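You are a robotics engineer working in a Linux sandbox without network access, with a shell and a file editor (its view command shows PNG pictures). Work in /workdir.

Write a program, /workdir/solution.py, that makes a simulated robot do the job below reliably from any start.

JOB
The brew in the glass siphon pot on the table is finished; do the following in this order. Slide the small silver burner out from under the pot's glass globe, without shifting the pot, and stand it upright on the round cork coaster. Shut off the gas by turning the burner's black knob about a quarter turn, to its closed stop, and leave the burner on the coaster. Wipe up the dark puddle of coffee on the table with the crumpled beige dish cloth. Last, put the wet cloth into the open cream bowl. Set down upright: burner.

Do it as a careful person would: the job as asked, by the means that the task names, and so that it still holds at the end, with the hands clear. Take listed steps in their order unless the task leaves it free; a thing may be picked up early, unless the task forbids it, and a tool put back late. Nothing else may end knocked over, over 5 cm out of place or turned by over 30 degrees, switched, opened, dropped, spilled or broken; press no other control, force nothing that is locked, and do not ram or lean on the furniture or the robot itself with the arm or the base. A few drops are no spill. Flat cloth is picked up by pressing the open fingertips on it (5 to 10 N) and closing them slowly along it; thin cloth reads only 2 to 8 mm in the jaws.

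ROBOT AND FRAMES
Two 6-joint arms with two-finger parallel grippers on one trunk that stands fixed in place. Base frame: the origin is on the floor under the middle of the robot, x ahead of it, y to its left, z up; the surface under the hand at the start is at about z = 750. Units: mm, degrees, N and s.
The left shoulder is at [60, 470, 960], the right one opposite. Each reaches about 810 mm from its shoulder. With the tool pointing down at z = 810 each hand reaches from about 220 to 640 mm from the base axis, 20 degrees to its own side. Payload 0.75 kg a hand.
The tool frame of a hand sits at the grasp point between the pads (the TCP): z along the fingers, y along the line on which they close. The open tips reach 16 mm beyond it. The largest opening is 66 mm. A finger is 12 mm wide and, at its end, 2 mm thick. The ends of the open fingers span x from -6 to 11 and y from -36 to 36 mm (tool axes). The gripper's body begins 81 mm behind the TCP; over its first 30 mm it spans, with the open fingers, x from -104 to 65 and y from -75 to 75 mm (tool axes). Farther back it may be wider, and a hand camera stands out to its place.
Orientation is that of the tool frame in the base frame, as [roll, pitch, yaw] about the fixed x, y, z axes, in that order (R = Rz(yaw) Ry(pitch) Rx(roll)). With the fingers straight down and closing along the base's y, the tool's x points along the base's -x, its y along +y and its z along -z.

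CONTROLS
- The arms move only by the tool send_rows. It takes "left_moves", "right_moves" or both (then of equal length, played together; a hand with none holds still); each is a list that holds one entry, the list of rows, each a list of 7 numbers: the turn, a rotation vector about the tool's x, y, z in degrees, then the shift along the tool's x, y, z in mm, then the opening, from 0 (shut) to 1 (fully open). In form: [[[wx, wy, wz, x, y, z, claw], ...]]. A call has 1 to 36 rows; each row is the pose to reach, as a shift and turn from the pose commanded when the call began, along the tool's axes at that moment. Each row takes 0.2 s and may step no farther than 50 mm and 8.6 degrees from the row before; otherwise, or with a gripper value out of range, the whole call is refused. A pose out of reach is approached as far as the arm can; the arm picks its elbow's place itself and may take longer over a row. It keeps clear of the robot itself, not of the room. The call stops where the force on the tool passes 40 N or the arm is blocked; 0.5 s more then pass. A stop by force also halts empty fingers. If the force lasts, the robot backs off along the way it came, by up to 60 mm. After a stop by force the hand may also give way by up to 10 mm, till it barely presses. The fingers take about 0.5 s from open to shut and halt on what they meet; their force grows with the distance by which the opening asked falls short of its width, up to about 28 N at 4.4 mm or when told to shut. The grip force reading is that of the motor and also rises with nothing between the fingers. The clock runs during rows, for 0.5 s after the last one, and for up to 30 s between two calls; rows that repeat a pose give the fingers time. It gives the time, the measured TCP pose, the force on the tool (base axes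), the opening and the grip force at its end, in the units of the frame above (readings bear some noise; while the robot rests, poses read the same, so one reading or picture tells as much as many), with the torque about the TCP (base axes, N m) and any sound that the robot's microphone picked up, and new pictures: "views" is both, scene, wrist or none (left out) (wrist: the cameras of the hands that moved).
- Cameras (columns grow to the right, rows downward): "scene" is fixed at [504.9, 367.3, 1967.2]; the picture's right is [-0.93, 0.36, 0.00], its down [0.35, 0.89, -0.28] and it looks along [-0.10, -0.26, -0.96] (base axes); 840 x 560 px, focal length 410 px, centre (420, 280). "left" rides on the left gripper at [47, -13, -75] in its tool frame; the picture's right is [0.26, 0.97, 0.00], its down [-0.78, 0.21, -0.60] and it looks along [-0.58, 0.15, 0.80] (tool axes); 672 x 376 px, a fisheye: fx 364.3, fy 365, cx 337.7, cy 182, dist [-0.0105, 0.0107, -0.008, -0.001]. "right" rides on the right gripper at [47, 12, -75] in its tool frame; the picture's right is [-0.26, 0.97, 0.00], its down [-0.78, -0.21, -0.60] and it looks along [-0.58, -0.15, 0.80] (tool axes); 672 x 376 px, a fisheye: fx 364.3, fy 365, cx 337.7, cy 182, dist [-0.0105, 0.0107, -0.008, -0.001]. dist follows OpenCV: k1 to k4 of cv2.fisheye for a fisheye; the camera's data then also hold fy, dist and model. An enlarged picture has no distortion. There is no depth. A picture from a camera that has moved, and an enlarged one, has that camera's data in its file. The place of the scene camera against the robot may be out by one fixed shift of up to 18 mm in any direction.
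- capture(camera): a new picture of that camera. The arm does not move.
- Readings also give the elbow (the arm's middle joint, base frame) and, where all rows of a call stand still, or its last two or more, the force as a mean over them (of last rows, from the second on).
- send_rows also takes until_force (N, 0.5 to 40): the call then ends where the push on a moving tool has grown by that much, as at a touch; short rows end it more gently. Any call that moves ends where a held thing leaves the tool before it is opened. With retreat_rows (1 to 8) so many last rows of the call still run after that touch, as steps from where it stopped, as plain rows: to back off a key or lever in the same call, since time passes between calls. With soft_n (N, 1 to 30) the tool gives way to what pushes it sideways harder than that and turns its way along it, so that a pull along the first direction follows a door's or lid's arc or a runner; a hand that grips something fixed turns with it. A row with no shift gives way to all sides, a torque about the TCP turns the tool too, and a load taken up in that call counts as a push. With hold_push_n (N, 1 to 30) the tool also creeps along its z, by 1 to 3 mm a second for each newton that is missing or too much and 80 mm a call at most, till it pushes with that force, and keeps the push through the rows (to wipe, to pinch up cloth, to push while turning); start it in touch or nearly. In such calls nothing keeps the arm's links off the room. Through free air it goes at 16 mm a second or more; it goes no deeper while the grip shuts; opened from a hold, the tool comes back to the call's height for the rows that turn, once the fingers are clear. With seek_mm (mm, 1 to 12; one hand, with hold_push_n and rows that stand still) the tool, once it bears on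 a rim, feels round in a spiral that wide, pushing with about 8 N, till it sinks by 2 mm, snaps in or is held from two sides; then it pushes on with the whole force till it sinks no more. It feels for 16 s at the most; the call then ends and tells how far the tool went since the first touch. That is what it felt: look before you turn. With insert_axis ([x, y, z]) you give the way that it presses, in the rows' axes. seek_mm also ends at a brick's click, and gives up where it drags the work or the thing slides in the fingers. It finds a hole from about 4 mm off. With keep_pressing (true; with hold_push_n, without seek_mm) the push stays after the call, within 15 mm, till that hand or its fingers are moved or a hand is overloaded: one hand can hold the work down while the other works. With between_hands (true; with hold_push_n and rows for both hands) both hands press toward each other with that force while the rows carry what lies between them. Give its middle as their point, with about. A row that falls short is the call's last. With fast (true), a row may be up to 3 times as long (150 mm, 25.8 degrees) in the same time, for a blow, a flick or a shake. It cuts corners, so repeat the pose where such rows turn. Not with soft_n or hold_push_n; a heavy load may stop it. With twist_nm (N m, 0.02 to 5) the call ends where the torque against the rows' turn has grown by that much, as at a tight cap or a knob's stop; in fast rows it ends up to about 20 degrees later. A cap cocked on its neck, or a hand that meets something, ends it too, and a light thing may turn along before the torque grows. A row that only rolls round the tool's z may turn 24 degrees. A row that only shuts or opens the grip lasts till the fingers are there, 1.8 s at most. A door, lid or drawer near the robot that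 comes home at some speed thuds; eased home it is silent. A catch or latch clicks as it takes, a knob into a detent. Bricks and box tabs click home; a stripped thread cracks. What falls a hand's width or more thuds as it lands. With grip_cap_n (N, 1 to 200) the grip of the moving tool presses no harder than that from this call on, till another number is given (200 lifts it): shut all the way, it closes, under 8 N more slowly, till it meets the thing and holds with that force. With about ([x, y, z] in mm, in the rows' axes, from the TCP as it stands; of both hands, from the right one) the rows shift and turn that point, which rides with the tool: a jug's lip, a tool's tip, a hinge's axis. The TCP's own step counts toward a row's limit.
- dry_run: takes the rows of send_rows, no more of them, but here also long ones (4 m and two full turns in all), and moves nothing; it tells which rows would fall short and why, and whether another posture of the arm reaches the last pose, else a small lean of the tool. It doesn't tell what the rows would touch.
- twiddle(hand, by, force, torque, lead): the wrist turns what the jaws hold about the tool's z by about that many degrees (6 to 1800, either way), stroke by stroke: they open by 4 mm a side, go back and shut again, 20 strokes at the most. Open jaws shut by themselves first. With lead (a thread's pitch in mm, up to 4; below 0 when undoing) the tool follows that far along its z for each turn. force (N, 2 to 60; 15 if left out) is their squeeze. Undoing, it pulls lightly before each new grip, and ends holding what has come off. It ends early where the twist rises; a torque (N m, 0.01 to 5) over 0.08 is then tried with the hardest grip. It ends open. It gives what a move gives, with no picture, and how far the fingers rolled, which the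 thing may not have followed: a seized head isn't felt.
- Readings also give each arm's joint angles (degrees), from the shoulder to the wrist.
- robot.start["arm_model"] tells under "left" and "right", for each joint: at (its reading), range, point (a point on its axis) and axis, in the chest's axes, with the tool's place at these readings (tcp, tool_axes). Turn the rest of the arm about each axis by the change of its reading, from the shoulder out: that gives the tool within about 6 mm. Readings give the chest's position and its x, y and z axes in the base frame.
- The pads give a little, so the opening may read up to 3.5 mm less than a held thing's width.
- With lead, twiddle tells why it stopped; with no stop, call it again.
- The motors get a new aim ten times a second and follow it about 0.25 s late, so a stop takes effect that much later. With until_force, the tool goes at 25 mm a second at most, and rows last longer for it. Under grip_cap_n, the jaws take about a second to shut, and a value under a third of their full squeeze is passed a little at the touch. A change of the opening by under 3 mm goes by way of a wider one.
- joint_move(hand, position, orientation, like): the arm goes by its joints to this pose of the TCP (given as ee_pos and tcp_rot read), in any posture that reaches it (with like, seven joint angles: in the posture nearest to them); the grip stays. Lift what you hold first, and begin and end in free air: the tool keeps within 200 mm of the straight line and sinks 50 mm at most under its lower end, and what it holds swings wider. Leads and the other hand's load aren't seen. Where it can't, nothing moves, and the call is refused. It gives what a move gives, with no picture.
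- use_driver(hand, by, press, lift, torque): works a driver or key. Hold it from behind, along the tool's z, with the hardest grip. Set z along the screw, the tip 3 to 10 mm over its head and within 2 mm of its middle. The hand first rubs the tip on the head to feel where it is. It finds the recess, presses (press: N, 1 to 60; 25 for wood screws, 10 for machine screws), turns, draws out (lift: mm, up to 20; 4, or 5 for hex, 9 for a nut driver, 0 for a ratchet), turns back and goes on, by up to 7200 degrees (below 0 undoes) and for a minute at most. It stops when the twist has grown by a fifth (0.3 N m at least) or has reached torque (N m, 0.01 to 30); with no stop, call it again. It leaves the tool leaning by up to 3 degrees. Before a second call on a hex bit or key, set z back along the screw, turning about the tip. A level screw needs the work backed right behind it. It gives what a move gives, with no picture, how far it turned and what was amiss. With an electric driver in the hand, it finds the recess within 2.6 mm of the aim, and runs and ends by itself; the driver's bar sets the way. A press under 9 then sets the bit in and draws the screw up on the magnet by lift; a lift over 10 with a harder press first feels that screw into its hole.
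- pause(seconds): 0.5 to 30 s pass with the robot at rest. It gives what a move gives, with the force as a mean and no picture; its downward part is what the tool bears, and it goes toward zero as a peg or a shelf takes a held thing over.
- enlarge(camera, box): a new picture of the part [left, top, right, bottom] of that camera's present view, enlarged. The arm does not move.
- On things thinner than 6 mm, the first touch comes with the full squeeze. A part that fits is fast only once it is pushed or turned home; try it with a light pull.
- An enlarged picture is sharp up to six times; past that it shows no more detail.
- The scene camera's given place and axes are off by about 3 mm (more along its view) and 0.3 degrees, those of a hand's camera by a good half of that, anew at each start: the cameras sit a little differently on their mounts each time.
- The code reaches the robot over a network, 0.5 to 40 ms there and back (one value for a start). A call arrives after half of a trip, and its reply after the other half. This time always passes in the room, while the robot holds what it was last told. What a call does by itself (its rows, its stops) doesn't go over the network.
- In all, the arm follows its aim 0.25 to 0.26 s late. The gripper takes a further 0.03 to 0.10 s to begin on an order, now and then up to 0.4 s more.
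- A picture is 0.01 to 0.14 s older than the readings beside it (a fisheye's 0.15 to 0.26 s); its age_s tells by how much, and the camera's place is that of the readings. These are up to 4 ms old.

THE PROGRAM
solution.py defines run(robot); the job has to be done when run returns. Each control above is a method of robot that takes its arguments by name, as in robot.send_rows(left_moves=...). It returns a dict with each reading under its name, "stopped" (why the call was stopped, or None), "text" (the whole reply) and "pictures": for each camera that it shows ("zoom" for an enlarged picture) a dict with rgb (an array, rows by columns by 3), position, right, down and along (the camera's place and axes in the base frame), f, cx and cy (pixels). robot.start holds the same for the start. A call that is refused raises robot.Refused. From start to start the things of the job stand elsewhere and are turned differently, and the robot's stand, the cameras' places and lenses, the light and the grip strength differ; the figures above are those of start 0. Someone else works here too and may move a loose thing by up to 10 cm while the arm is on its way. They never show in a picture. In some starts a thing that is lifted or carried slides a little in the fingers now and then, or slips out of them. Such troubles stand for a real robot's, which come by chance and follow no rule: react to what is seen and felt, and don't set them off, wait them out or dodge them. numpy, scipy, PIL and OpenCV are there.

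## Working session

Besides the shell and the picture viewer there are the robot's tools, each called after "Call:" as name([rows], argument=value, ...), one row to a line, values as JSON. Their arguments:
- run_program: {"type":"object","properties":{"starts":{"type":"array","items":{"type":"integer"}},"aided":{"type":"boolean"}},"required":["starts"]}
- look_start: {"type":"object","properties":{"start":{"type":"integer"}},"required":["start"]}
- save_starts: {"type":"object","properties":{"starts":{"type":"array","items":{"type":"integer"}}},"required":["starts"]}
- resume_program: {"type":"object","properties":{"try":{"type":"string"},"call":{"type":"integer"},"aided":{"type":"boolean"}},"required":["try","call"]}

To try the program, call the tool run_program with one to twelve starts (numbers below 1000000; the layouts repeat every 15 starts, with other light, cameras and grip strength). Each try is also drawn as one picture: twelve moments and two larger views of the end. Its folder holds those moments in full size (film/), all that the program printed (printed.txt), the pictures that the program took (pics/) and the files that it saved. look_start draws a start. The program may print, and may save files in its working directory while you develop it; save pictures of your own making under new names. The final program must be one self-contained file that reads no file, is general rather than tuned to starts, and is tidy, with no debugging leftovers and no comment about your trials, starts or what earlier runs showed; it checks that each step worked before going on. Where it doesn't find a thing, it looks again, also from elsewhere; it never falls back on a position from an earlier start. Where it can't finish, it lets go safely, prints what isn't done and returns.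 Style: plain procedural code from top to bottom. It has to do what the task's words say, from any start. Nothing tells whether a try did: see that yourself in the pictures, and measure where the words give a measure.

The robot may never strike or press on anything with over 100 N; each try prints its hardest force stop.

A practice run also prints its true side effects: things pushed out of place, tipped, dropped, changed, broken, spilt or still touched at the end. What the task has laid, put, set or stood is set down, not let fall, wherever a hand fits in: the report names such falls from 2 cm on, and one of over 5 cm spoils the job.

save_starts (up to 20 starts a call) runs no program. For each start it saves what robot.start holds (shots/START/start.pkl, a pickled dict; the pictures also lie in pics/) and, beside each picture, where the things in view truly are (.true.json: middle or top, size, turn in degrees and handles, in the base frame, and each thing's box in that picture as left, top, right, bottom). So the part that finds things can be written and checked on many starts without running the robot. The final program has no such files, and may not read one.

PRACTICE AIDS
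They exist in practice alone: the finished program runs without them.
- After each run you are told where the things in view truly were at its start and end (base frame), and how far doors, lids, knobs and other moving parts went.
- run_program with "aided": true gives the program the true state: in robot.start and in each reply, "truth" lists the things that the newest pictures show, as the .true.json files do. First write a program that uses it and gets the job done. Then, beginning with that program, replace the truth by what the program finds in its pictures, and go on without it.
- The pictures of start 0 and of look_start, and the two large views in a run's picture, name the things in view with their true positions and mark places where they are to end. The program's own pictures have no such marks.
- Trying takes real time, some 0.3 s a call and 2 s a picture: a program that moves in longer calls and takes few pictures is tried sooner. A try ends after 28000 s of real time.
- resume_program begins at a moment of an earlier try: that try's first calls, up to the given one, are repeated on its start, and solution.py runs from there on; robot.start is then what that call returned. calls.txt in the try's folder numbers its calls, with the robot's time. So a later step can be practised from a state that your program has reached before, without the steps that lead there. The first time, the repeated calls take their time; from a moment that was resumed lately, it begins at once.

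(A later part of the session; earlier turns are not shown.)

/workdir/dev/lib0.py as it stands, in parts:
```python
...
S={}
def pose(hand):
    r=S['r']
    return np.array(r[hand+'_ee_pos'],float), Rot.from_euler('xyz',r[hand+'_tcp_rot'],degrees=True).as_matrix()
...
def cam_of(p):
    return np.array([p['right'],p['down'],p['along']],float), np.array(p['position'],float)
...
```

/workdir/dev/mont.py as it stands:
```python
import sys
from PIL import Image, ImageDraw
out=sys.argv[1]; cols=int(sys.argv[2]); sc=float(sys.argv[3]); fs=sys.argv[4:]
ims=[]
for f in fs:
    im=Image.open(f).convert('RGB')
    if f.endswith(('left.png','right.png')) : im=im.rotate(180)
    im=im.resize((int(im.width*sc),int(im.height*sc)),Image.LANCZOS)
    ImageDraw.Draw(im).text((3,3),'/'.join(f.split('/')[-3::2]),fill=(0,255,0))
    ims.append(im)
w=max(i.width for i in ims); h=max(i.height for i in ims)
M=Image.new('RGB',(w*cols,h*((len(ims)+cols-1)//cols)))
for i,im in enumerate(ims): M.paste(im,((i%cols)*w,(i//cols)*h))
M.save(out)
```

Call:
run_program(starts=[0], aided=true)

```text
start 0: the program ran to its end; ended at 38 s after 68 calls; force stops 0; side effects: none; picture: runs/003_start0/film.png
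truly, at the start (base frame, mm): butane burner middle [530.0, 30.0, 792.0], turned -180.0 degrees; coaster middle [347.0, -11.0, 753.0], turned -107.0 degrees; gas knob middle [530.0, 67.0, 789.0], turned to 90.0 degrees (shut 0.0, open 120.0); beige dish cloth middle [496.0, 389.0, 761.0], its own corners [[521.0, 366.0, 753.0], [459.0, 255.0, 754.0], [369.0, 473.0, 754.0], [605.0, 488.0, 755.0]], 68% lying open; cream waste bowl middle [405.0, 573.0, 784.0], turned 5.0 degrees; glass brewing chamber middle [530.0, 30.0, 979.0], turned 180.0 degrees; paper towel middle [421.0, -233.0, 753.0], its own corners [[538.0, -204.0, 752.0], [342.0, -155.0, 760.0], [311.0, -265.0, 751.0], [514.0, -315.0, 751.0]], 93% lying open; bamboo stirring paddle middle [477.0, -246.0, 772.0], turned 142.0 degrees; black chamber stand middle [438.0, -264.0, 786.0], turned -180.0 degrees; igniter button middle [530.0, -3.0, 795.0], slid to -0.0 (shut 0.0, open 4.0); black coffee scoop middle [370.0, -330.0, 756.0], turned 142.0 degrees; glass siphon pot middle [554.0, 30.0, 850.0], turned 180.0 degrees; smoked plastic grounds cup middle [259.0, -321.0, 778.0], turned 172.0 degrees
truly, at the end (base frame, mm): butane burner middle [530.0, 30.0, 792.0], turned -180.0 degrees; coaster middle [347.0, -11.0, 753.0], turned -107.0 degrees; gas knob middle [530.0, 67.0, 789.0], turned to 90.0 degrees (shut 0.0, open 120.0); beige dish cloth middle [496.0, 389.0, 761.0], its own corners [[521.0, 366.0, 753.0], [459.0, 255.0, 754.0], [369.0, 473.0, 754.0], [605.0, 488.0, 755.0]], 68% lying open; cream waste bowl middle [405.0, 573.0, 784.0], turned 5.0 degrees; igniter button middle [530.0, -3.0, 795.0], slid to -0.0 (shut 0.0, open 4.0); glass siphon pot middle [554.0, 30.0, 850.0], turned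 180.0 degrees; glass brewing chamber middle [530.0, 30.0, 979.0], turned 180.0 degrees; paper towel middle [421.0, -233.0, 753.0], its own corners [[538.0, -204.0, 752.0], [342.0, -155.0, 760.0], [311.0, -265.0, 751.0], [514.0, -315.0, 751.0]], 93% lying open; bamboo stirring paddle middle [477.0, -246.0, 772.0], turned 142.0 degrees; smoked plastic grounds cup middle [259.0, -321.0, 778.0], turned 172.0 degrees; black coffee scoop middle [370.0, -330.0, 756.0], turned 142.0 degrees; black chamber stand middle [438.0, -264.0, 786.0], turned -180.0 degrees
truly, parts that move: gas knob turns from 0 (shut) to 120 (open) degrees: 90 at the start, 90 to 90 on the way, 90 at the end; igniter button slides from 0 (shut) to 4 (open) mm: -0 at the start, -0 to -0 on the way, -0 at the end
.7, 70.6, 158.9] F [12.2, -2.6, 1.7] M [0.15, 0.12, -0.07] op 65.6 0.0 q [17.9, -4.3, 0.0, 114.8, 16.6, -1.0, -17.7] None
 ->[530. 120. 827.] t 23.2 left [541.4, 314.7, 1092.0] [175.4, 70.5, 157.5] F [8.4, -2.6, -0.7] M [-0.02, -0.34, 0.05] op 65.6 0.1 q [18.0, -4.4, 0.0, 114.8, 16.2, -1.0, -17.8] None
 ->[502.6 105.2 819. ] t 26.4 left [501.0, 107.2, 827.8] [178.7, 70.0, 109.3] F [-13.0, 6.1, 7.6] M [0.26, -0.01, 0.26] op 65.6 0.1 q [26.6, 42.4, 0.0, 102.5, -60.1, -47.3, 31.6] None
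 ->[502.6 105.2 819. ] t 27.1 left [503.4, 103.3, 818.6] [179.1, 69.9, 108.8] F [-12.2, 6.5, 8.2] M [0.27, 0.06, 0.26] op 65.6 0.0 q [26.6, 44.4, 0.0, 100.5, -61.1, -47.8, 32.0] None
 ->[473.4  86.6 815. ] t 28.6 left [474.7, 85.9, 803.1] [-179.2, 74.1, 135.3] F [9.0, -8.0, -9.0] M [0.27, 0.25, -0.06] op 65.6 0.0 q [41.4, 44.5, 0.0, 111.8, -5.3, -50.4, 2.4] None
 ->[473.4  86.6 815. ] t 29.3 left [472.2, 87.5, 808.4] [-179.1, 74.5, 135.8] F [11.1, -8.6, -13.5] M [0.29, 0.25, -0.07] op 65.6 0.1 q [41.7, 43.5, 0.0, 112.8, -4.3, -50.8, 2.0] None
 ->[452.2 107.8 835. ] t 30.9 left [448.5, 111.8, 833.5] [-180.0, 49.6, 135.4] F [-2.3, 2.2, -10.8] M [-0.21, -0.16, 0.05] op 65.6 0.0 q [41.9, 27.4, 0.0, 114.4, -10.4, -11.5, 8.4] None
 ->[452.2 107.8 835. ] t 31.6 left [451.5, 107.0, 838.6] [180.0, 50.2, 134.6] F [-4.2, 1.2, -6.1] M [0.26, 0.24, 0.06] op 65.6 0.0 q [41.9, 27.4, 0.0, 113.3, -13.7, -11.1, 11.2] None
 ->[426.6  67.6 835. ] t 33.4 left [431.7, 65.7, 851.8] [-179.1, 51.7, 160.8] F [-7.3, 14.1, 5.5] M [-0.1, 0.14, -0.27] op 65.6 0.0 q [57.3, 30.6, 0.0, 104.5, 89.3, -28.1, -63.6] None
 ->[426.6  67.6 835. ] t 34.1 left [428.8, 66.5, 838.3] [-179.6, 50.4, 160.9] F [-4.2, 8.8, 6.0] M [-0.05, 0.07, -0.04] op 65.6 0.0 q [57.5, 32.1, 0.0, 104.3, 89.9, -28.2, -63.3] None
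 ->[454.8  57.4 815. ] t 35.6 left [452.8, 58.0, 811.3] [178.9, 74.2, 158.6] F [-6.2, 11.5, 9.2] M [0.03, 0.3, -0.01] op 65.6 0.1 q [58.4, 45.8, 0.0, 104.4, 48.6, -52.2, -23.1] None
 ->[454.8  57.4 815. ] t 36.4 left [454.9, 56.8, 814.5] [179.8, 75.2, 159.7] F [-5.9, 11.4, 8.2] M [0.12, 0.29, -0.25] op 65.6 0.1 q [58.4, 46.1, 0.0, 103.9, 48.5, -53.1, -22.9] None
 ->[440.  30. 823.] t 37.6 left [442.1, 30.8, 823.0] [179.9, 65.5, 179.3] F [-5.9, 15.2, 7.3] M [-0.08, 0.16, -0.29] op 65.6 0.0 q [65.4, 48.6, 0.0, 85.2, 92.2, -55.4, -52.6] None
 ->[440.  30. 823.] t 38.4 left [439.8, 30.4, 821.6] [179.8, 64.8, -179.7] F [-6.1, 17.3, 5.0] M [-0.08, 0.13, -0.34] op 65.6 0.0 q [65.7, 48.9, 0.0, 84.3, 94.2, -56.0, -53.6] None
```

```bash
cd /workdir; ls runs/003_start0; grep -e '->' runs/003_start0/printed.txt | head -16; python3 dev/mont.py pics/a.png 2 1 runs/003_start0/g_*.png
```

```text
calls.txt
film
film.png
g_side.pkl
g_side.png
g_side_shut.pkl
g_side_shut.png
g_top.pkl
g_top.png
g_top_shut.pkl
g_top_shut.png
pics
printed.txt
shut.pkl
solution.py
v0a.pkl
v0a.png
v0b.pkl
v0b.png
v1a.pkl
v1a.png
v1b.pkl
v1b.png
v2a.pkl
v2a.png
v2b.pkl
v2b.png
v3a.pkl
v3a.png
v3b.pkl
v3b.png
v4a.pkl
v4a.png
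v4b.pkl
v4b.png
v5a.pkl
v5a.png
v5b.pkl
v5b.png
v6a.pkl
v6a.png
v6b.pkl
v6b.png
v7a.pkl
v7a.png
v7b.pkl
v7b.png
 ->[ 300. -250. 1050.] t 1.4 right [302.7, -246.1, 1046.6] [-179.9, -0.3, 179.9] F [10.1, 11.2, 4.3] M [0.19, -0.39, -0.04] op 65.9 0.1 q [42.6, -5.3, 0.0, 98.7, 0.1, 86.9, 42.7] None
 ->[ 450.  300. 1000.] t 3.1 left [452.1, 296.8, 998.4] [-179.8, 39.0, 160.3] F [9.5, -5.3, 2.3] M [0.17, 0.1, -0.03] op 65.9 0.0 q [25.4, -6.5, 0.0, 118.3, -6.8, 29.6, 10.3] None
 ->[ 600.  330. 1150.] t 5.4 left [592.0, 333.8, 1151.1] [-58.6, 89.3, -73.9] F [-15.5, 2.4, -2.3] M [0.06, 0.27, 0.03] op 65.9 0.0 q [13.8, 1.9, 0.0, 109.2, -4.2, -21.5, 4.5] None
 ->[ 600.  330. 1150.] t 6.2 left [601.2, 332.8, 1152.2] [-22.9, 89.4, -37.7] F [-14.3, 5.4, -3.9] M [-0.03, -0.35, -0.06] op 65.9 0.0 q [14.0, 3.5, 0.0, 107.0, -2.1, -21.1, 2.2] None
 ->[ 600.  330. 1150.] t 6.9 left [601.1, 330.4, 1151.0] [15.8, 89.8, 0.8] F [-10.9, 3.1, -2.3] M [-0.14, -0.29, 0.02] op 65.9 0.0 q [14.1, 3.6, 0.0, 107.0, -2.5, -20.7, 2.2] None
 ->[ 600.  330. 1150.] t 9.9 left [601.1, 328.8, 1150.2] [90.1, -0.2, 75.0] F [0.0, 0.2, 4.0] M [0.18, 0.31, -0.05] op 65.9 0.0 q [14.4, 3.6, 0.0, 106.9, -1.5, -20.5, -88.8] None
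 ->[ 600.  330. 1150.] t 10.6 left [601.0, 328.8, 1150.1] [90.0, -0.3, 75.0] F [5.0, 0.2, 5.2] M [0.12, 0.35, -0.03] op 65.9 0.0 q [14.4, 3.6, 0.0, 106.9, -1.5, -20.5, -88.9] None
 ->[ 600.  330. 1150.] t 11.3 left [600.5, 328.7, 1148.1] [90.3, 0.1, 74.9] F [8.0, -2.9, 3.9] M [0.02, 0.1, 0.03] op 65.9 0.0 q [14.4, 3.6, 0.0, 107.2, -1.6, -20.5, -88.4] None
 ->[ 600.  330. 1150.] t 12.6 left [599.9, 328.6, 1147.4] [90.3, 0.2, 74.8] F [8.1, -3.5, 4.1] M [0.04, 0.36, 0.04] op 0.0 22.0 q [14.4, 3.6, 0.0, 107.3, -2.3, -20.7, -87.7] None
 ->[ 600.  330. 1150.] t 13.4 left [600.3, 330.2, 1148.3] [89.9, -0.2, 75.0] F [11.1, -3.2, 3.2] M [0.13, 0.33, -0.02] op 0.0 22.3 q [14.2, 3.6, 0.0, 107.4, -1.9, -21.1, -88.5] None
 ->[ 600.  330. 1150.] t 14.1 left [600.3, 330.5, 1148.3] [89.9, -0.2, 75.1] F [9.1, -1.7, -1.0] M [-0.03, -0.32, -0.01] op 0.0 21.8 q [14.2, 3.6, 0.0, 107.4, -1.7, -21.2, -88.6] None
 ->[ 600.  330. 1150.] t 17.1 left [600.3, 331.2, 1145.3] [-179.3, 89.1, 165.9] F [4.0, -2.7, -4.7] M [-0.18, -0.28, 0.02] op 0.0 22.0 q [14.2, 3.6, 0.0, 107.4, -1.8, -20.1, 1.7] None
 ->[ 600.  330. 1150.] t 18.0 left [600.4, 330.6, 1146.2] [-144.8, 89.2, -159.8] F [2.6, -0.8, -3.5] M [0.04, 0.35, 0.06] op 0.0 21.9 q [14.2, 3.5, 0.0, 107.4, -2.3, -20.3, 2.5] None
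 ->[ 600.  330. 1150.] t 18.7 left [600.0, 329.8, 1148.6] [-94.6, 89.8, -109.8] F [6.8, -1.1, -3.9] M [0.21, 0.33, -0.02] op 0.0 21.6 q [14.2, 3.5, 0.0, 107.4, -2.7, -20.9, 2.7] None
 ->[ 450.  300. 1000.] t 20.1 left [544.5, 319.7, 1095.1] [177.5, 71.3, 160.4] F [16.3, -4.8, -0.7] M [-0.05, -0.32, 0.06] op 65.6 0.0 q [17.4, -4.3, 0.0, 114.7, 13.7, -1.7, -14.4] None
 ->[530. 160. 843.] t 20.8 left [543.4, 318.6, 1093.5] [177.4, 70.9, 160.2] F [13.0, -3.4, -2.7] M [0.01, -0.37, 0.04] op 65.6 0.0 q [17.5, -4.3, 0.0, 114.7, 16.0, -1.4, -16.8] None
```

View /workdir/pics/a.png

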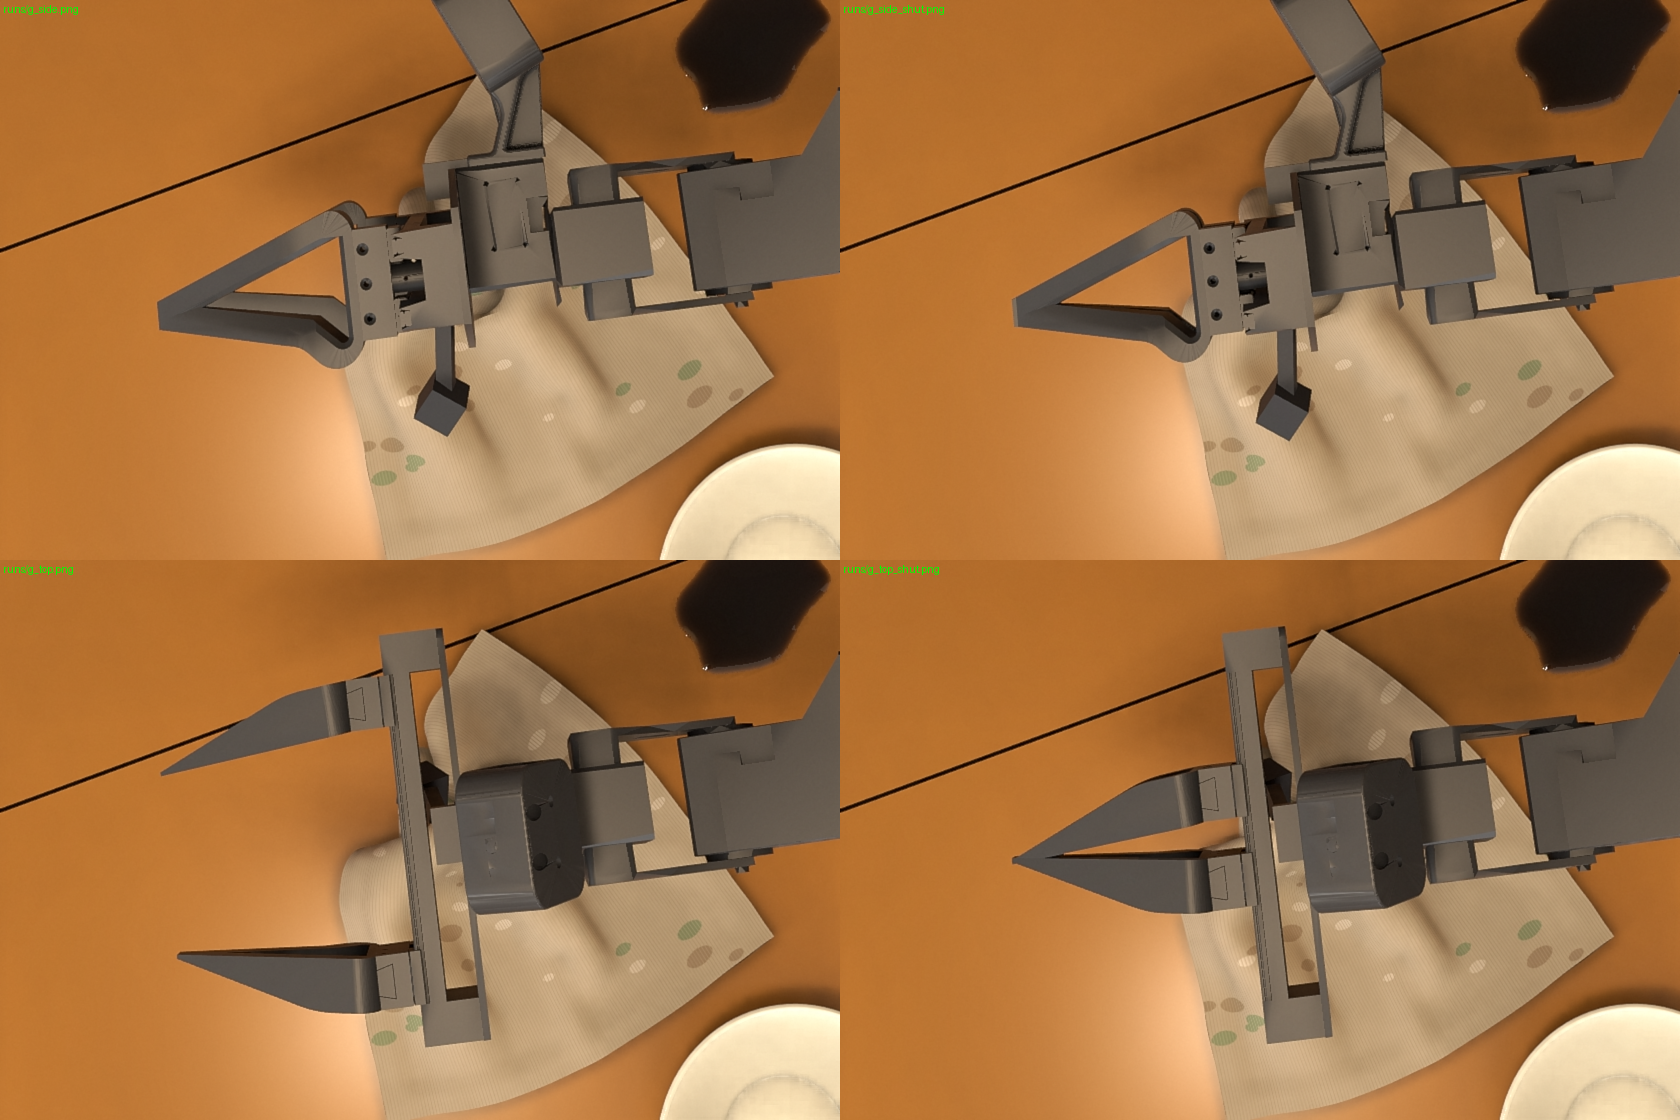

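```bash
cd /workdir; cat > dev/m1.py <<'E'
exec(open('dev/lib0.py').read())
def back(p,uv,n,d):
    R,c=cam_of(p); v=np.array([(uv[0]-p['cx'])/p['f'],(uv[1]-p['cy'])/p['f'],1])@R
    return c+v*(d-n@c)/(n@v)
for name,pts in [('g_side',[(157,302,33),(160,330,33),(207,306,35),(340,210,45),(368,225,45),(336,369,45),(297,345,45),(415,418,-13),(447,436,-13),(469,400,-13),(480,78,20),(542,57,20),(433,0,20)]),('g_top',[(161,213,0),(178,396,0),(379,74,-20),(425,487,-20),(491,478,-20),(330,170,0),(300,130,0),(457,213,-90),(473,353,-90),(586,280,-80)])]:
    d=pickle.load(open(f'runs/003_start0/{name}.pkl','rb')); S['r']=d['r']; p,R=pose('left')
    for u,v,off in pts:
        if name=='g_side':
            n=R[:,1]*np.sign(R[2,1]); X=back(d['z'],(u,v),n,n@p+off)
        else:
            n=R[:,0]; X=back(d['z'],(u,v),n,n@p+off)
        print(name,(u,v),R.T@(X-p))
d=pickle.load(open(f'runs/003_start0/v0a.pkl','rb')); print(d['r']['text'])
E
python3 dev/m1.py; python3 -c "
from PIL import Image
M=Image.new('RGB',(1800,1200))
for i in range(2,8):
    im=Image.open(f'runs/003_start0/v{i}b.png').rotate(180).resize((600,600)); M.paste(im,(((i-2)%3)*600,((i-2)//3)*600))
M.save('pics/a.png')"
```

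```text
g_side (157, 302) [-3.9 33.  13.6]
g_side (160, 330) [ 6.1 33.  13.2]
g_side (207, 306) [-0.5 35.  -4.9]
g_side (340, 210) [-28.8  45.  -57.2]
g_side (368, 225) [-22.3  45.  -66.9]
g_side (336, 369) [ 26.4  45.  -50.8]
g_side (297, 345) [ 16.7  45.  -37.5]
g_side (415, 418) [ 48.8 -13.  -75.1]
g_side (447, 436) [ 56.6 -13.  -86.7]
g_side (469, 400) [ 44.5 -13.  -96.5]
g_side (480, 78) [ -73.5   20.  -113.8]
g_side (542, 57) [ -78.9   20.  -138.5]
g_side (433, 0) [-105.4   20.   -98.8]
g_top (161, 213) [ -0.  -39.2  14.3]
g_top (178, 396) [-0.  28.7 12.5]
g_top (379, 74) [-20.  -80.7 -75.4]
g_top (425, 487) [-20.   69.6 -77.5]
g_top (491, 478) [ -20.    69.2 -101.8]
g_top (330, 170) [ -0.  -48.2 -52.2]
g_top (300, 130) [ -0.  -64.7 -41.9]
g_top (457, 213) [-90.  -22.4 -99.6]
g_top (473, 353) [ -90.   24. -100.]
g_top (586, 280) [ -80.     4.5 -141.6]
t: 21.5
left_ee_pos: [542.5, 316.7, 1092.7]
left_tcp_rot: [176.6, 70.6, 159.0]
left_wrist_force: [10.4, -3.3, -1.3]
left_moment: [-0.04, -0.28, 0.03]
left_opening: 65.6
left_grip_force: 0.0
left_joint angles: [17.7, -4.3, 0.0, 114.8, 16.2, -1.0, -17.3]
left_elbow: [95.0, 458.9, 1264.0]
left hand out of reach, approached as far as the arm can: row 1 (row 1: the arm can't take that pose from this posture; short by 26.0 mm and 7.0 degrees)
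right_ee_pos: [300.4, -249.6, 1046.7]
right_tcp_rot: [-179.9, -0.4, 179.9]
right_wrist_force: [5.7, 4.5, -0.2]
right_moment: [-0.05, -0.03, 0.01]
right_opening: 65.9
right_grip_force: 0.1
right_joint angles: [42.4, -6.0, 0.0, 99.5, 0.2, 86.9, 42.4]
right_elbow: [81.1, -451.0, 1265.0]
left joints allow a turn about the tool's z of: [240.0, -290.0]
chest position: [0.1, 0.0, 960.0]
chest axes: [[1.0, 0.0, 0.0], [0.0, 1.0, 0.0], [0.0, 0.0, 1.0]]
```

View /workdir/pics/a.png

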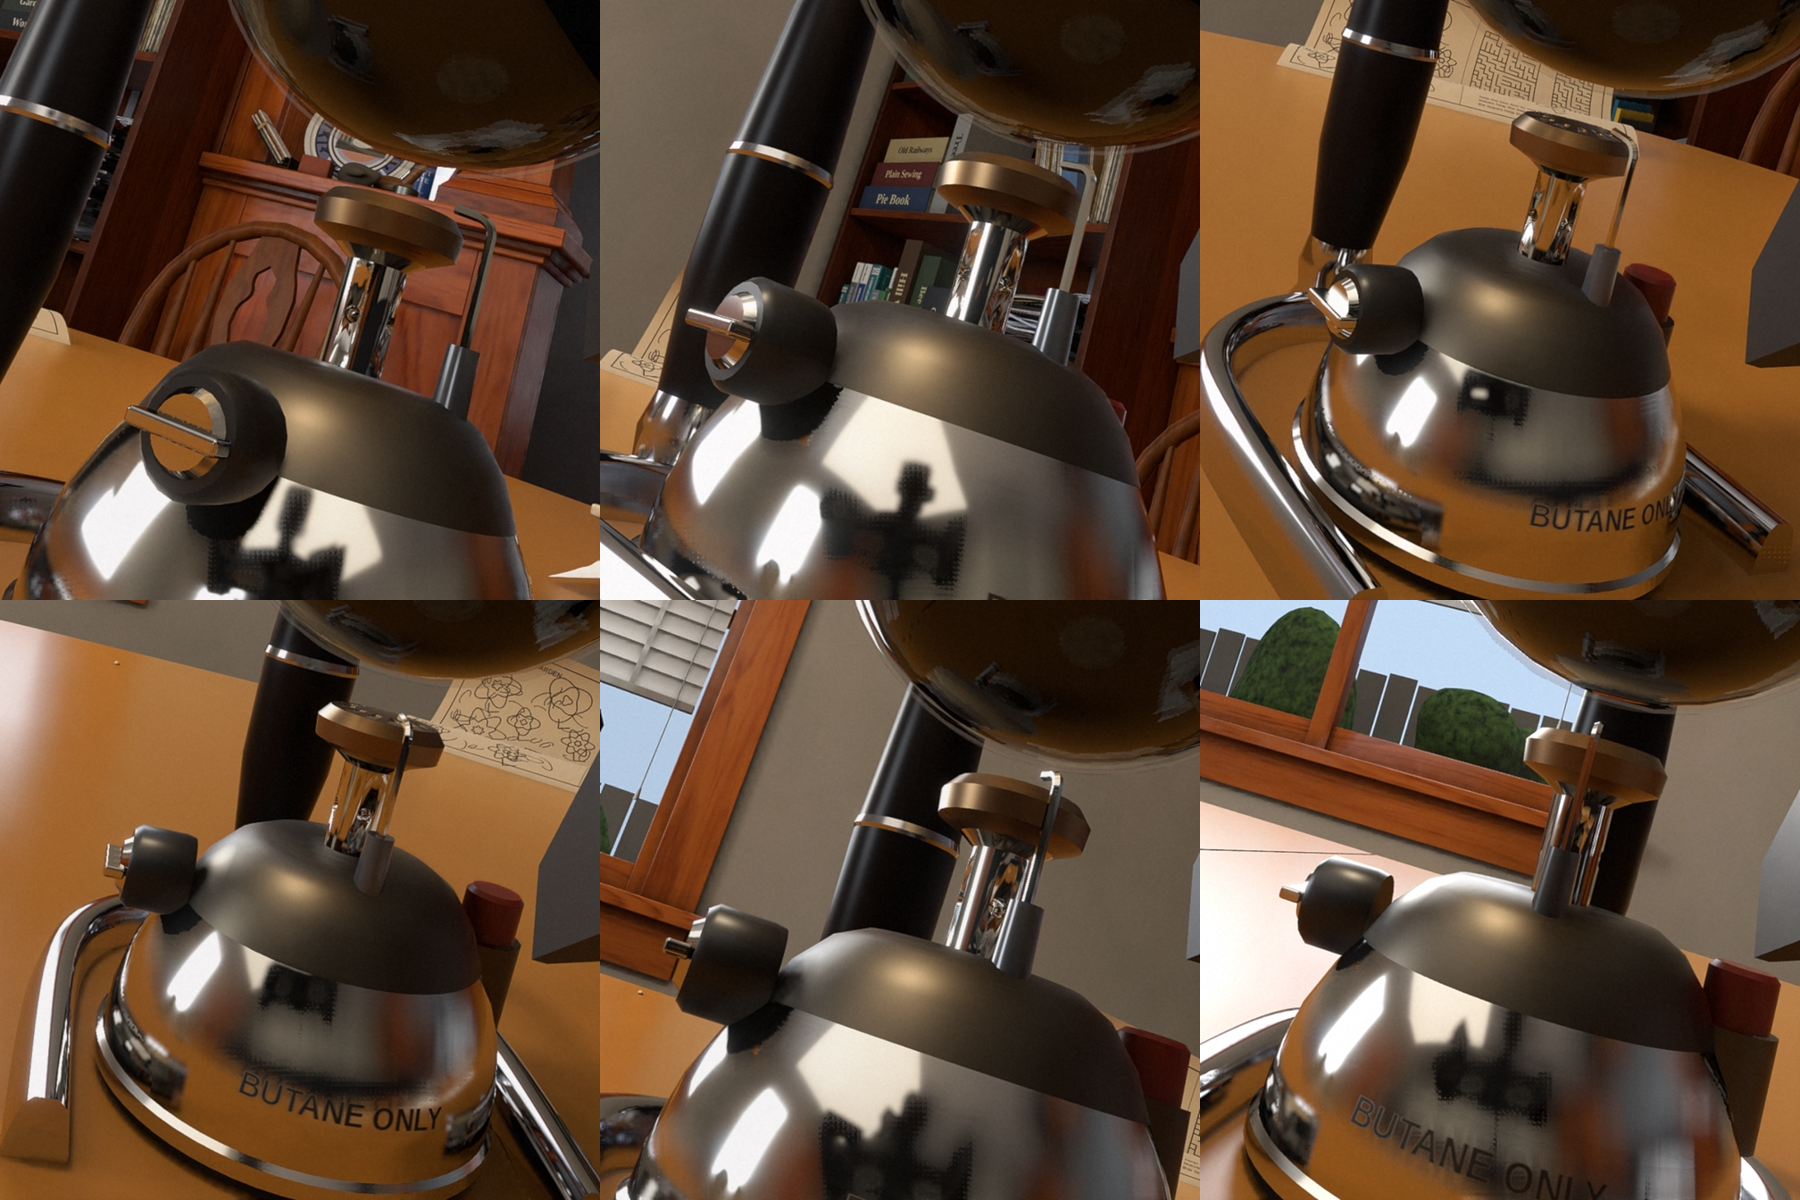

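```bash
cd /workdir; cat > dev/fit0.py <<'E'
exec(open('dev/lib0.py').read())
from scipy.spatial import ConvexHull
from scipy.ndimage import map_coordinates
from scipy.optimize import least_squares
# part: origin, axis, profile [(h,r)]
def shape(s):
    P={}
    P['cap']=((0,0,0),2,[(s['c0z'],s['c0r']),(s['c1z'],s['c1r']),(s['c2z'],s['c2r']),(s['c3z'],s['c3r']),(s['c4z'],s['c4r'])])
    P['body']=((0,0,0),2,[(1,s['b0r']),(5,s['b0r']),(16,s['b1r']),(27,s['b2r']),(s['c0z'],s['c0r'])])
    P['stem']=((0,0,0),2,[(50,s['sr']),(76,s['sr'])])
    P['head']=((0,0,0),2,[(s['h0z'],s['h0r']),(s['h1z'],s['h1r']),(s['h2z'],s['h1r']),(83,s['h3r'])])
    P['knob']=((0,0,39),1,[(s['k0'],s['k0r']),(s['k1'],s['k1r']),(s['k2'],s['k2r']),(s['k3'],s['k3r'])])
    P['red']=((0,s['iy'],0),2,[(s['i0'],s['ir']),(s['i1']-1,s['ir']),(s['i1'],s['ir']-1)])
    P['socket']=((0,s['iy'],0),2,[(20,s['or']),(s['i0'],s['or'])])
    a=np.radians(np.linspace(-88,20,14))
    P['globe']=((0,0,0),2,[(s['gz']+s['gr']*np.sin(t),s['gr']*np.cos(t)) for t in a])
    P['handle']=((s['hx'],0,0),2,[(s['d0z'],s['d0r']),(s['d1z'],s['d1r']),(85,s['d2r']),(s['d3z'],s['d3r']),(s['d4z'],s['d4r'])])
    return P
s0=dict(c0z=37,c0r=32.5,c1z=43,c1r=29,c2z=48,c2r=24,c3z=52,c3r=18,c4z=54.5,c4r=10,b0r=41.5,b1r=39.5,b2r=37,sr=5.3,h0z=75,h0r=9,h1z=77,h1r=13,h2z=81,h3r=11,
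 k0=31,k0r=8.5,k1=33,k1r=9,k2=41,k2r=9,k3=43,k3r=7.5,iy=-33.5,ir=4.5,i0=41,i1=50,gz=141,gr=47,hx=83,d0z=30,d0r=8,d1z=50,d1r=11,d2r=12,d3z=120,d3r=11,d4z=140,d4r=8); s0['or']=5.5
N=48
def verts(part):
    o,ax,pr=part; pr=np.array(pr,float); t=np.arange(N)*2*np.pi/N
    h=np.repeat(pr[:,0],N); r=np.repeat(pr[:,1],N); t=np.tile(t,len(pr))
    V=np.c_[r*np.cos(t),r*np.sin(t),h] if ax==2 else np.c_[r*np.cos(t),h,r*np.sin(t)]
    return V+o
def inside(part,X,m=0.3):
    o,ax,pr=part; pr=np.array(pr,float); d=X-o; h=d[...,ax]; r=np.sqrt(np.maximum((d**2).sum(-1)-h**2,0))
    return r<np.interp(h,pr[:,0],pr[:,1],left=0,right=0)-m
def pj(z,R,t,X):
    d=X@R.T+t
    return d[:,:2]/d[:,2:]*z['f']+[z['cx'],z['cy']]
def outline(P,z,R,t,names,step=8):
    C=-R.T@t; out=[]
    for n in names:
        V=verts(P[n]); uv=pj(z,R,t,V); h=ConvexHull(uv).vertices; h=np.r_[h,h[0]]
        L=np.r_[0,np.cumsum(np.linalg.norm(np.diff(uv[h],axis=0),axis=1))]
        s=np.arange(0,L[-1],step); i=np.searchsorted(L,s,'right')-1; w=((s-L[i])/(L[i+1]-L[i]))[:,None]
        a,b=h[i],h[i+1]; X=V[a]*(1-w)+V[b]*w; e=uv[b]-uv[a]; nn=np.c_[e[:,1],-e[:,0]]/np.linalg.norm(e,axis=1)[:,None]
        d=C-X; d/=np.linalg.norm(d,axis=1)[:,None]
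        ray=X[:,None]+d[:,None]*np.r_[0:10:1.,10:130:3.][None,:,None]
        ok=np.ones(len(X),bool)
        for m in P:
            if m!=n: ok&=~inside(P[m],ray,0.3 if {m,n}=={'cap','body'} else -0.3).any(1)
        if n=='body': ok&=(X[:,2]<33)&(X[:,2]>3)
        if n=='globe': ok&=X[:,2]<P[n][2][-1][0]-3
        if n=='handle': ok&=(X[:,2]>P[n][2][0][0]+2)&(X[:,2]<P[n][2][-1][0]-2)
        u=pj(z,R,t,X); H,W=z['rgb'].shape[:2]; ok&=(u>4).all(1)&(u[:,0]<W-5)&(u[:,1]<H-5)
        out.append((n,a[ok],b[ok],w[ok],nn[ok]))
    return out
def pts(P,o):
    r=[]
    for n,a,b,w,nn in o:
        V=verts(P[n]); r.append(V[a]*(1-w)+V[b]*w)
    return np.vstack(r)
def feat(z,sig):
    return cv2.GaussianBlur(np.sqrt(z['rgb'].astype(np.float32)+4),(0,0),sig)
def search(F,u,nn,rng):
    s=np.arange(-rng-1,rng+1.1,1.); q=u[:,None]+nn[:,None]*s[None,:,None]-0.5
    v=np.stack([map_coordinates(F[:,:,c],[q[...,1],q[...,0]],order=1,mode='nearest') for c in range(3)],-1)
    g=np.linalg.norm(v[:,2:]-v[:,:-2],axis=-1); s=s[1:-1]
    k=np.argmax(g*np.exp(-0.5*(s/rng*1.3)**2),1); k=np.clip(k,1,len(s)-2); i=np.arange(len(k))
    a,b,c=g[i,k-1],g[i,k],g[i,k+1]; off=np.clip(0.5*(a-c)/np.minimum(a-2*b+c,-1e-6),-1,1)
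    return u+nn*(s[k]+off)[:,None], b
def apply(R,t,x):
    c=np.array([0,0,65.]); dR=Rot.from_rotvec(x[:3],degrees=True).as_matrix()
    return R@dR, t+R@(c-dR@c+x[3:6])
def coarse(P,z,R,t,names):
    F=feat(z,2.5); gx=cv2.Sobel(F,-1,1,0)/8; gy=cv2.Sobel(F,-1,0,1)/8
    best=(-1,)
    o=outline(P,z,R,t,names,12); X=pts(P,o); nn=np.vstack([k[4] for k in o]); H,W=F.shape[:2]
    for roll in np.arange(-6,6.1,1.5):
      for dz in (-12,-6,0,6,12):
        R1,t1=apply(R,t,np.r_[R[2]*roll,R[2]*dz]); u=pj(z,R1,t1,X)
        D=np.mgrid[-60:61:3,-60:61:3].reshape(2,-1).T
        q=(u[None]+D[:,None]).astype(int); x=np.clip(q[...,0],0,W-1); y=np.clip(q[...,1],0,H-1)
        g=np.linalg.norm(gx[y,x]*nn[None,:,0:1]+gy[y,x]*nn[None,:,1:2],axis=-1)
        sc=np.minimum(g,0.5).mean(1); k=sc.argmax()
        if sc[k]>best[0]: best=(sc[k],R1,t1,D[k])
    _,R,t,D=best; dep=(R@[0,0,65]+t)[2]
    Q=Rot.from_rotvec([-D[1]/z['f'],D[0]/z['f'],0]).as_matrix()
    return Q@R,Q@t
def draw(P,z,R,t,names):
    im=np.clip(z['rgb']*1.5,0,255).astype(np.uint8); o=outline(P,z,R,t,names,6)
    for u in pj(z,R,t,pts(P,o)): cv2.circle(im,(int(u[0]),int(u[1])),1,(0,255,0),-1)
    return im[::-1,::-1]
E
cat > dev/f1.py <<'E'
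exec(open('dev/fit0.py').read())
B=np.array([530,30,750.])
views=[pickle.load(open(f'runs/003_start0/v{i}a.pkl','rb')) for i in range(2,8)]
import json
from PIL import Image
for n in ['009','017','005','012']:
    z=json.load(open(f'runs/002_start0/pics/{n}_zoom.json')); z['rgb']=np.array(Image.open(f'runs/002_start0/pics/{n}_zoom.png').convert('RGB')); views.append(dict(z=z))
names=['cap','body','stem','head','knob','red','socket','globe','handle']
s=dict(s0); P=shape(s); T=[];T0=[]
for v in views:
    R,c=cam_of(v['z']); U,_,Vt=np.linalg.svd(R); R=U@Vt; t=R@(B-c); T0.append((R,t)); T.append(coarse(P,v['z'],R,t,names))
keys=list(s)
for it,rng in enumerate([14,10,10,8,6,6,5,4,4,3,3]):
    P=shape(s); O=[]
    for v,(R,t) in zip(views,T):
        o=outline(P,v['z'],R,t,names,5); nn=np.vstack([k[4] for k in o]); u=pj(v['z'],R,t,pts(P,o)); q,g=search(feat(v['z'],1),u,nn,rng); O.append((o,nn,q,np.minimum(g/1.0,1)))
    def res(x):
        s1={k:s[k]+x[i] for i,k in enumerate(keys)}; P=shape(s1); r=[]
        for j,(v,(R,t),(o,nn,q,w)) in enumerate(zip(views,T,O)):
            R1,t1=apply(R,t,x[len(keys)+6*j:]); r.append(((pj(v['z'],R1,t1,pts(P,o))-q)*nn).sum(1)*w)
        r.append(np.array([(s1[k]-s0[k])*(10 if it<2 else 0.7) for k in keys])); r.append([(s1['hx']-83)*10,(s1['iy']+33.3)*10,((s1['k0']+s1['k3'])/2-37)*0])
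        return np.concatenate(r)
    x=least_squares(res,np.zeros(len(keys)+6*len(views)),loss='cauchy',f_scale=rng/4,max_nfev=8).x
    s={k:s[k]+x[i] for i,k in enumerate(keys)}; T=[apply(R,t,x[len(keys)+6*j:]) for j,(R,t) in enumerate(T)]
print({k:round(float(v),1) for k,v in s.items()}); pickle.dump(s,open('dev/shape.pkl','wb'))
P=shape(s); ims=[]
for v,(R,t),(R0,t0) in zip(views,T,T0):
    dR=R.T@R0; msg=f'rot err {Rot.from_matrix(dR).as_rotvec(degrees=True)} cam err {-R.T@t+R0.T@t0}'
    if 'r' in v:
        S['r']=v['r']; p,Rt=pose('left'); tcp=R.T@(R0@(p-B)+t0-t)+B; msg+=f' tcp err {tcp-p} rot in tool {Rt.T@Rot.from_matrix(dR).as_rotvec(degrees=True)} q {v["r"]["left_joint angles"]}'
    print(msg); ims.append(cv2.resize(draw(P,v['z'],R,t,names),(600,600)))
cv2.imwrite('pics/a.png',np.vstack([np.hstack(ims[0:3]),np.hstack([ims[3],ims[6],ims[7]])])[:,:,::-1])
E
time python3 dev/f1.py
```

```text
{'c0z': 36.6, 'c0r': 33.7, 'c1z': 43.3, 'c1r': 30.4, 'c2z': 49.3, 'c2r': 24.8, 'c3z': 52.1, 'c3r': 19.6, 'c4z': 52.7, 'c4r': 10.2, 'b0r': 43.2, 'b1r': 42.5, 'b2r': 38.1, 'sr': 5.6, 'h0z': 73.1, 'h0r': 7.5, 'h1z': 76.1, 'h1r': 13.6, 'h2z': 80.9, 'h3r': 11.7, 'k0': 32.8, 'k0r': 7.9, 'k1': 32.9, 'k1r': 8.6, 'k2': 44.2, 'k2r': 8.6, 'k3': 46.2, 'k3r': 7.5, 'iy': -35.6, 'ir': 6.3, 'i0': 40.2, 'i1': 50.5, 'gz': 144.2, 'gr': 50.9, 'hx': 90.5, 'd0z': 30.0, 'd0r': 10.6, 'd1z': 50.1, 'd1r': 13.6, 'd2r': 14.2, 'd3z': 120.0, 'd3r': 11.0, 'd4z': 140.0, 'd4r': 10.1, 'or': 8.0}
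rot err [-1.6  2.9  2.9] cam err [-7.3 15.1  6.9] tcp err [-2.5 17.8  6.8] rot in tool [-1.6 -0.5 -4.1] q [26.6, 44.4, 0.0, 100.5, -61.1, -47.8, 32.0]
rot err [-2.6  1.9  2.9] cam err [-10.   11.7  -2.1] tcp err [-6.7 16.4 -2.2] rot in tool [-2.  -0.5 -3.8] q [41.7, 43.5, 0.0, 112.8, -4.3, -50.8, 2.0]
rot err [-2.3  2.9  3.8] cam err [-12.3  11.8   8.2] tcp err [-9.6 16.1  6.5] rot in tool [-0.6  0.4 -5.2] q [41.9, 27.4, 0.0, 113.3, -13.7, -11.1, 11.2]
rot err [-2.1  1.8  3.4] cam err [-12.6   4.4   9.8] tcp err [-12.1   9.2   7.6] rot in tool [-1.   1.  -4.2] q [57.5, 32.1, 0.0, 104.3, 89.9, -28.2, -63.3]
rot err [-2.6  1.8  2.8] cam err [-11.    5.2   1.6] tcp err [-9.4 10.6 -0.4] rot in tool [-2.   0.8 -3.7] q [58.4, 46.1, 0.0, 103.9, 48.5, -53.1, -22.9]
rot err [-2.9  0.8  2.7] cam err [-10.8   1.4   2. ] tcp err [-11.4   6.    0.1] rot in tool [-1.2  0.8 -3.8] q [65.7, 48.9, 0.0, 84.3, 94.2, -56.0, -53.6]
rot err [ 0.9  1.9 -0. ] cam err [-15.4  -4.5   7.2]
rot err [-1.4  2.7  4.3] cam err [-16.7  20.1  11.8]
rot err [1.1 1.6 0.1] cam err [-16.7  -5.1  12.6]
rot err [ 0.4  2.3 -0.1] cam err [-16.4  -6.4   3. ]
real	0m53.222s
user	1m1.824s
sys	0m0.849s
```

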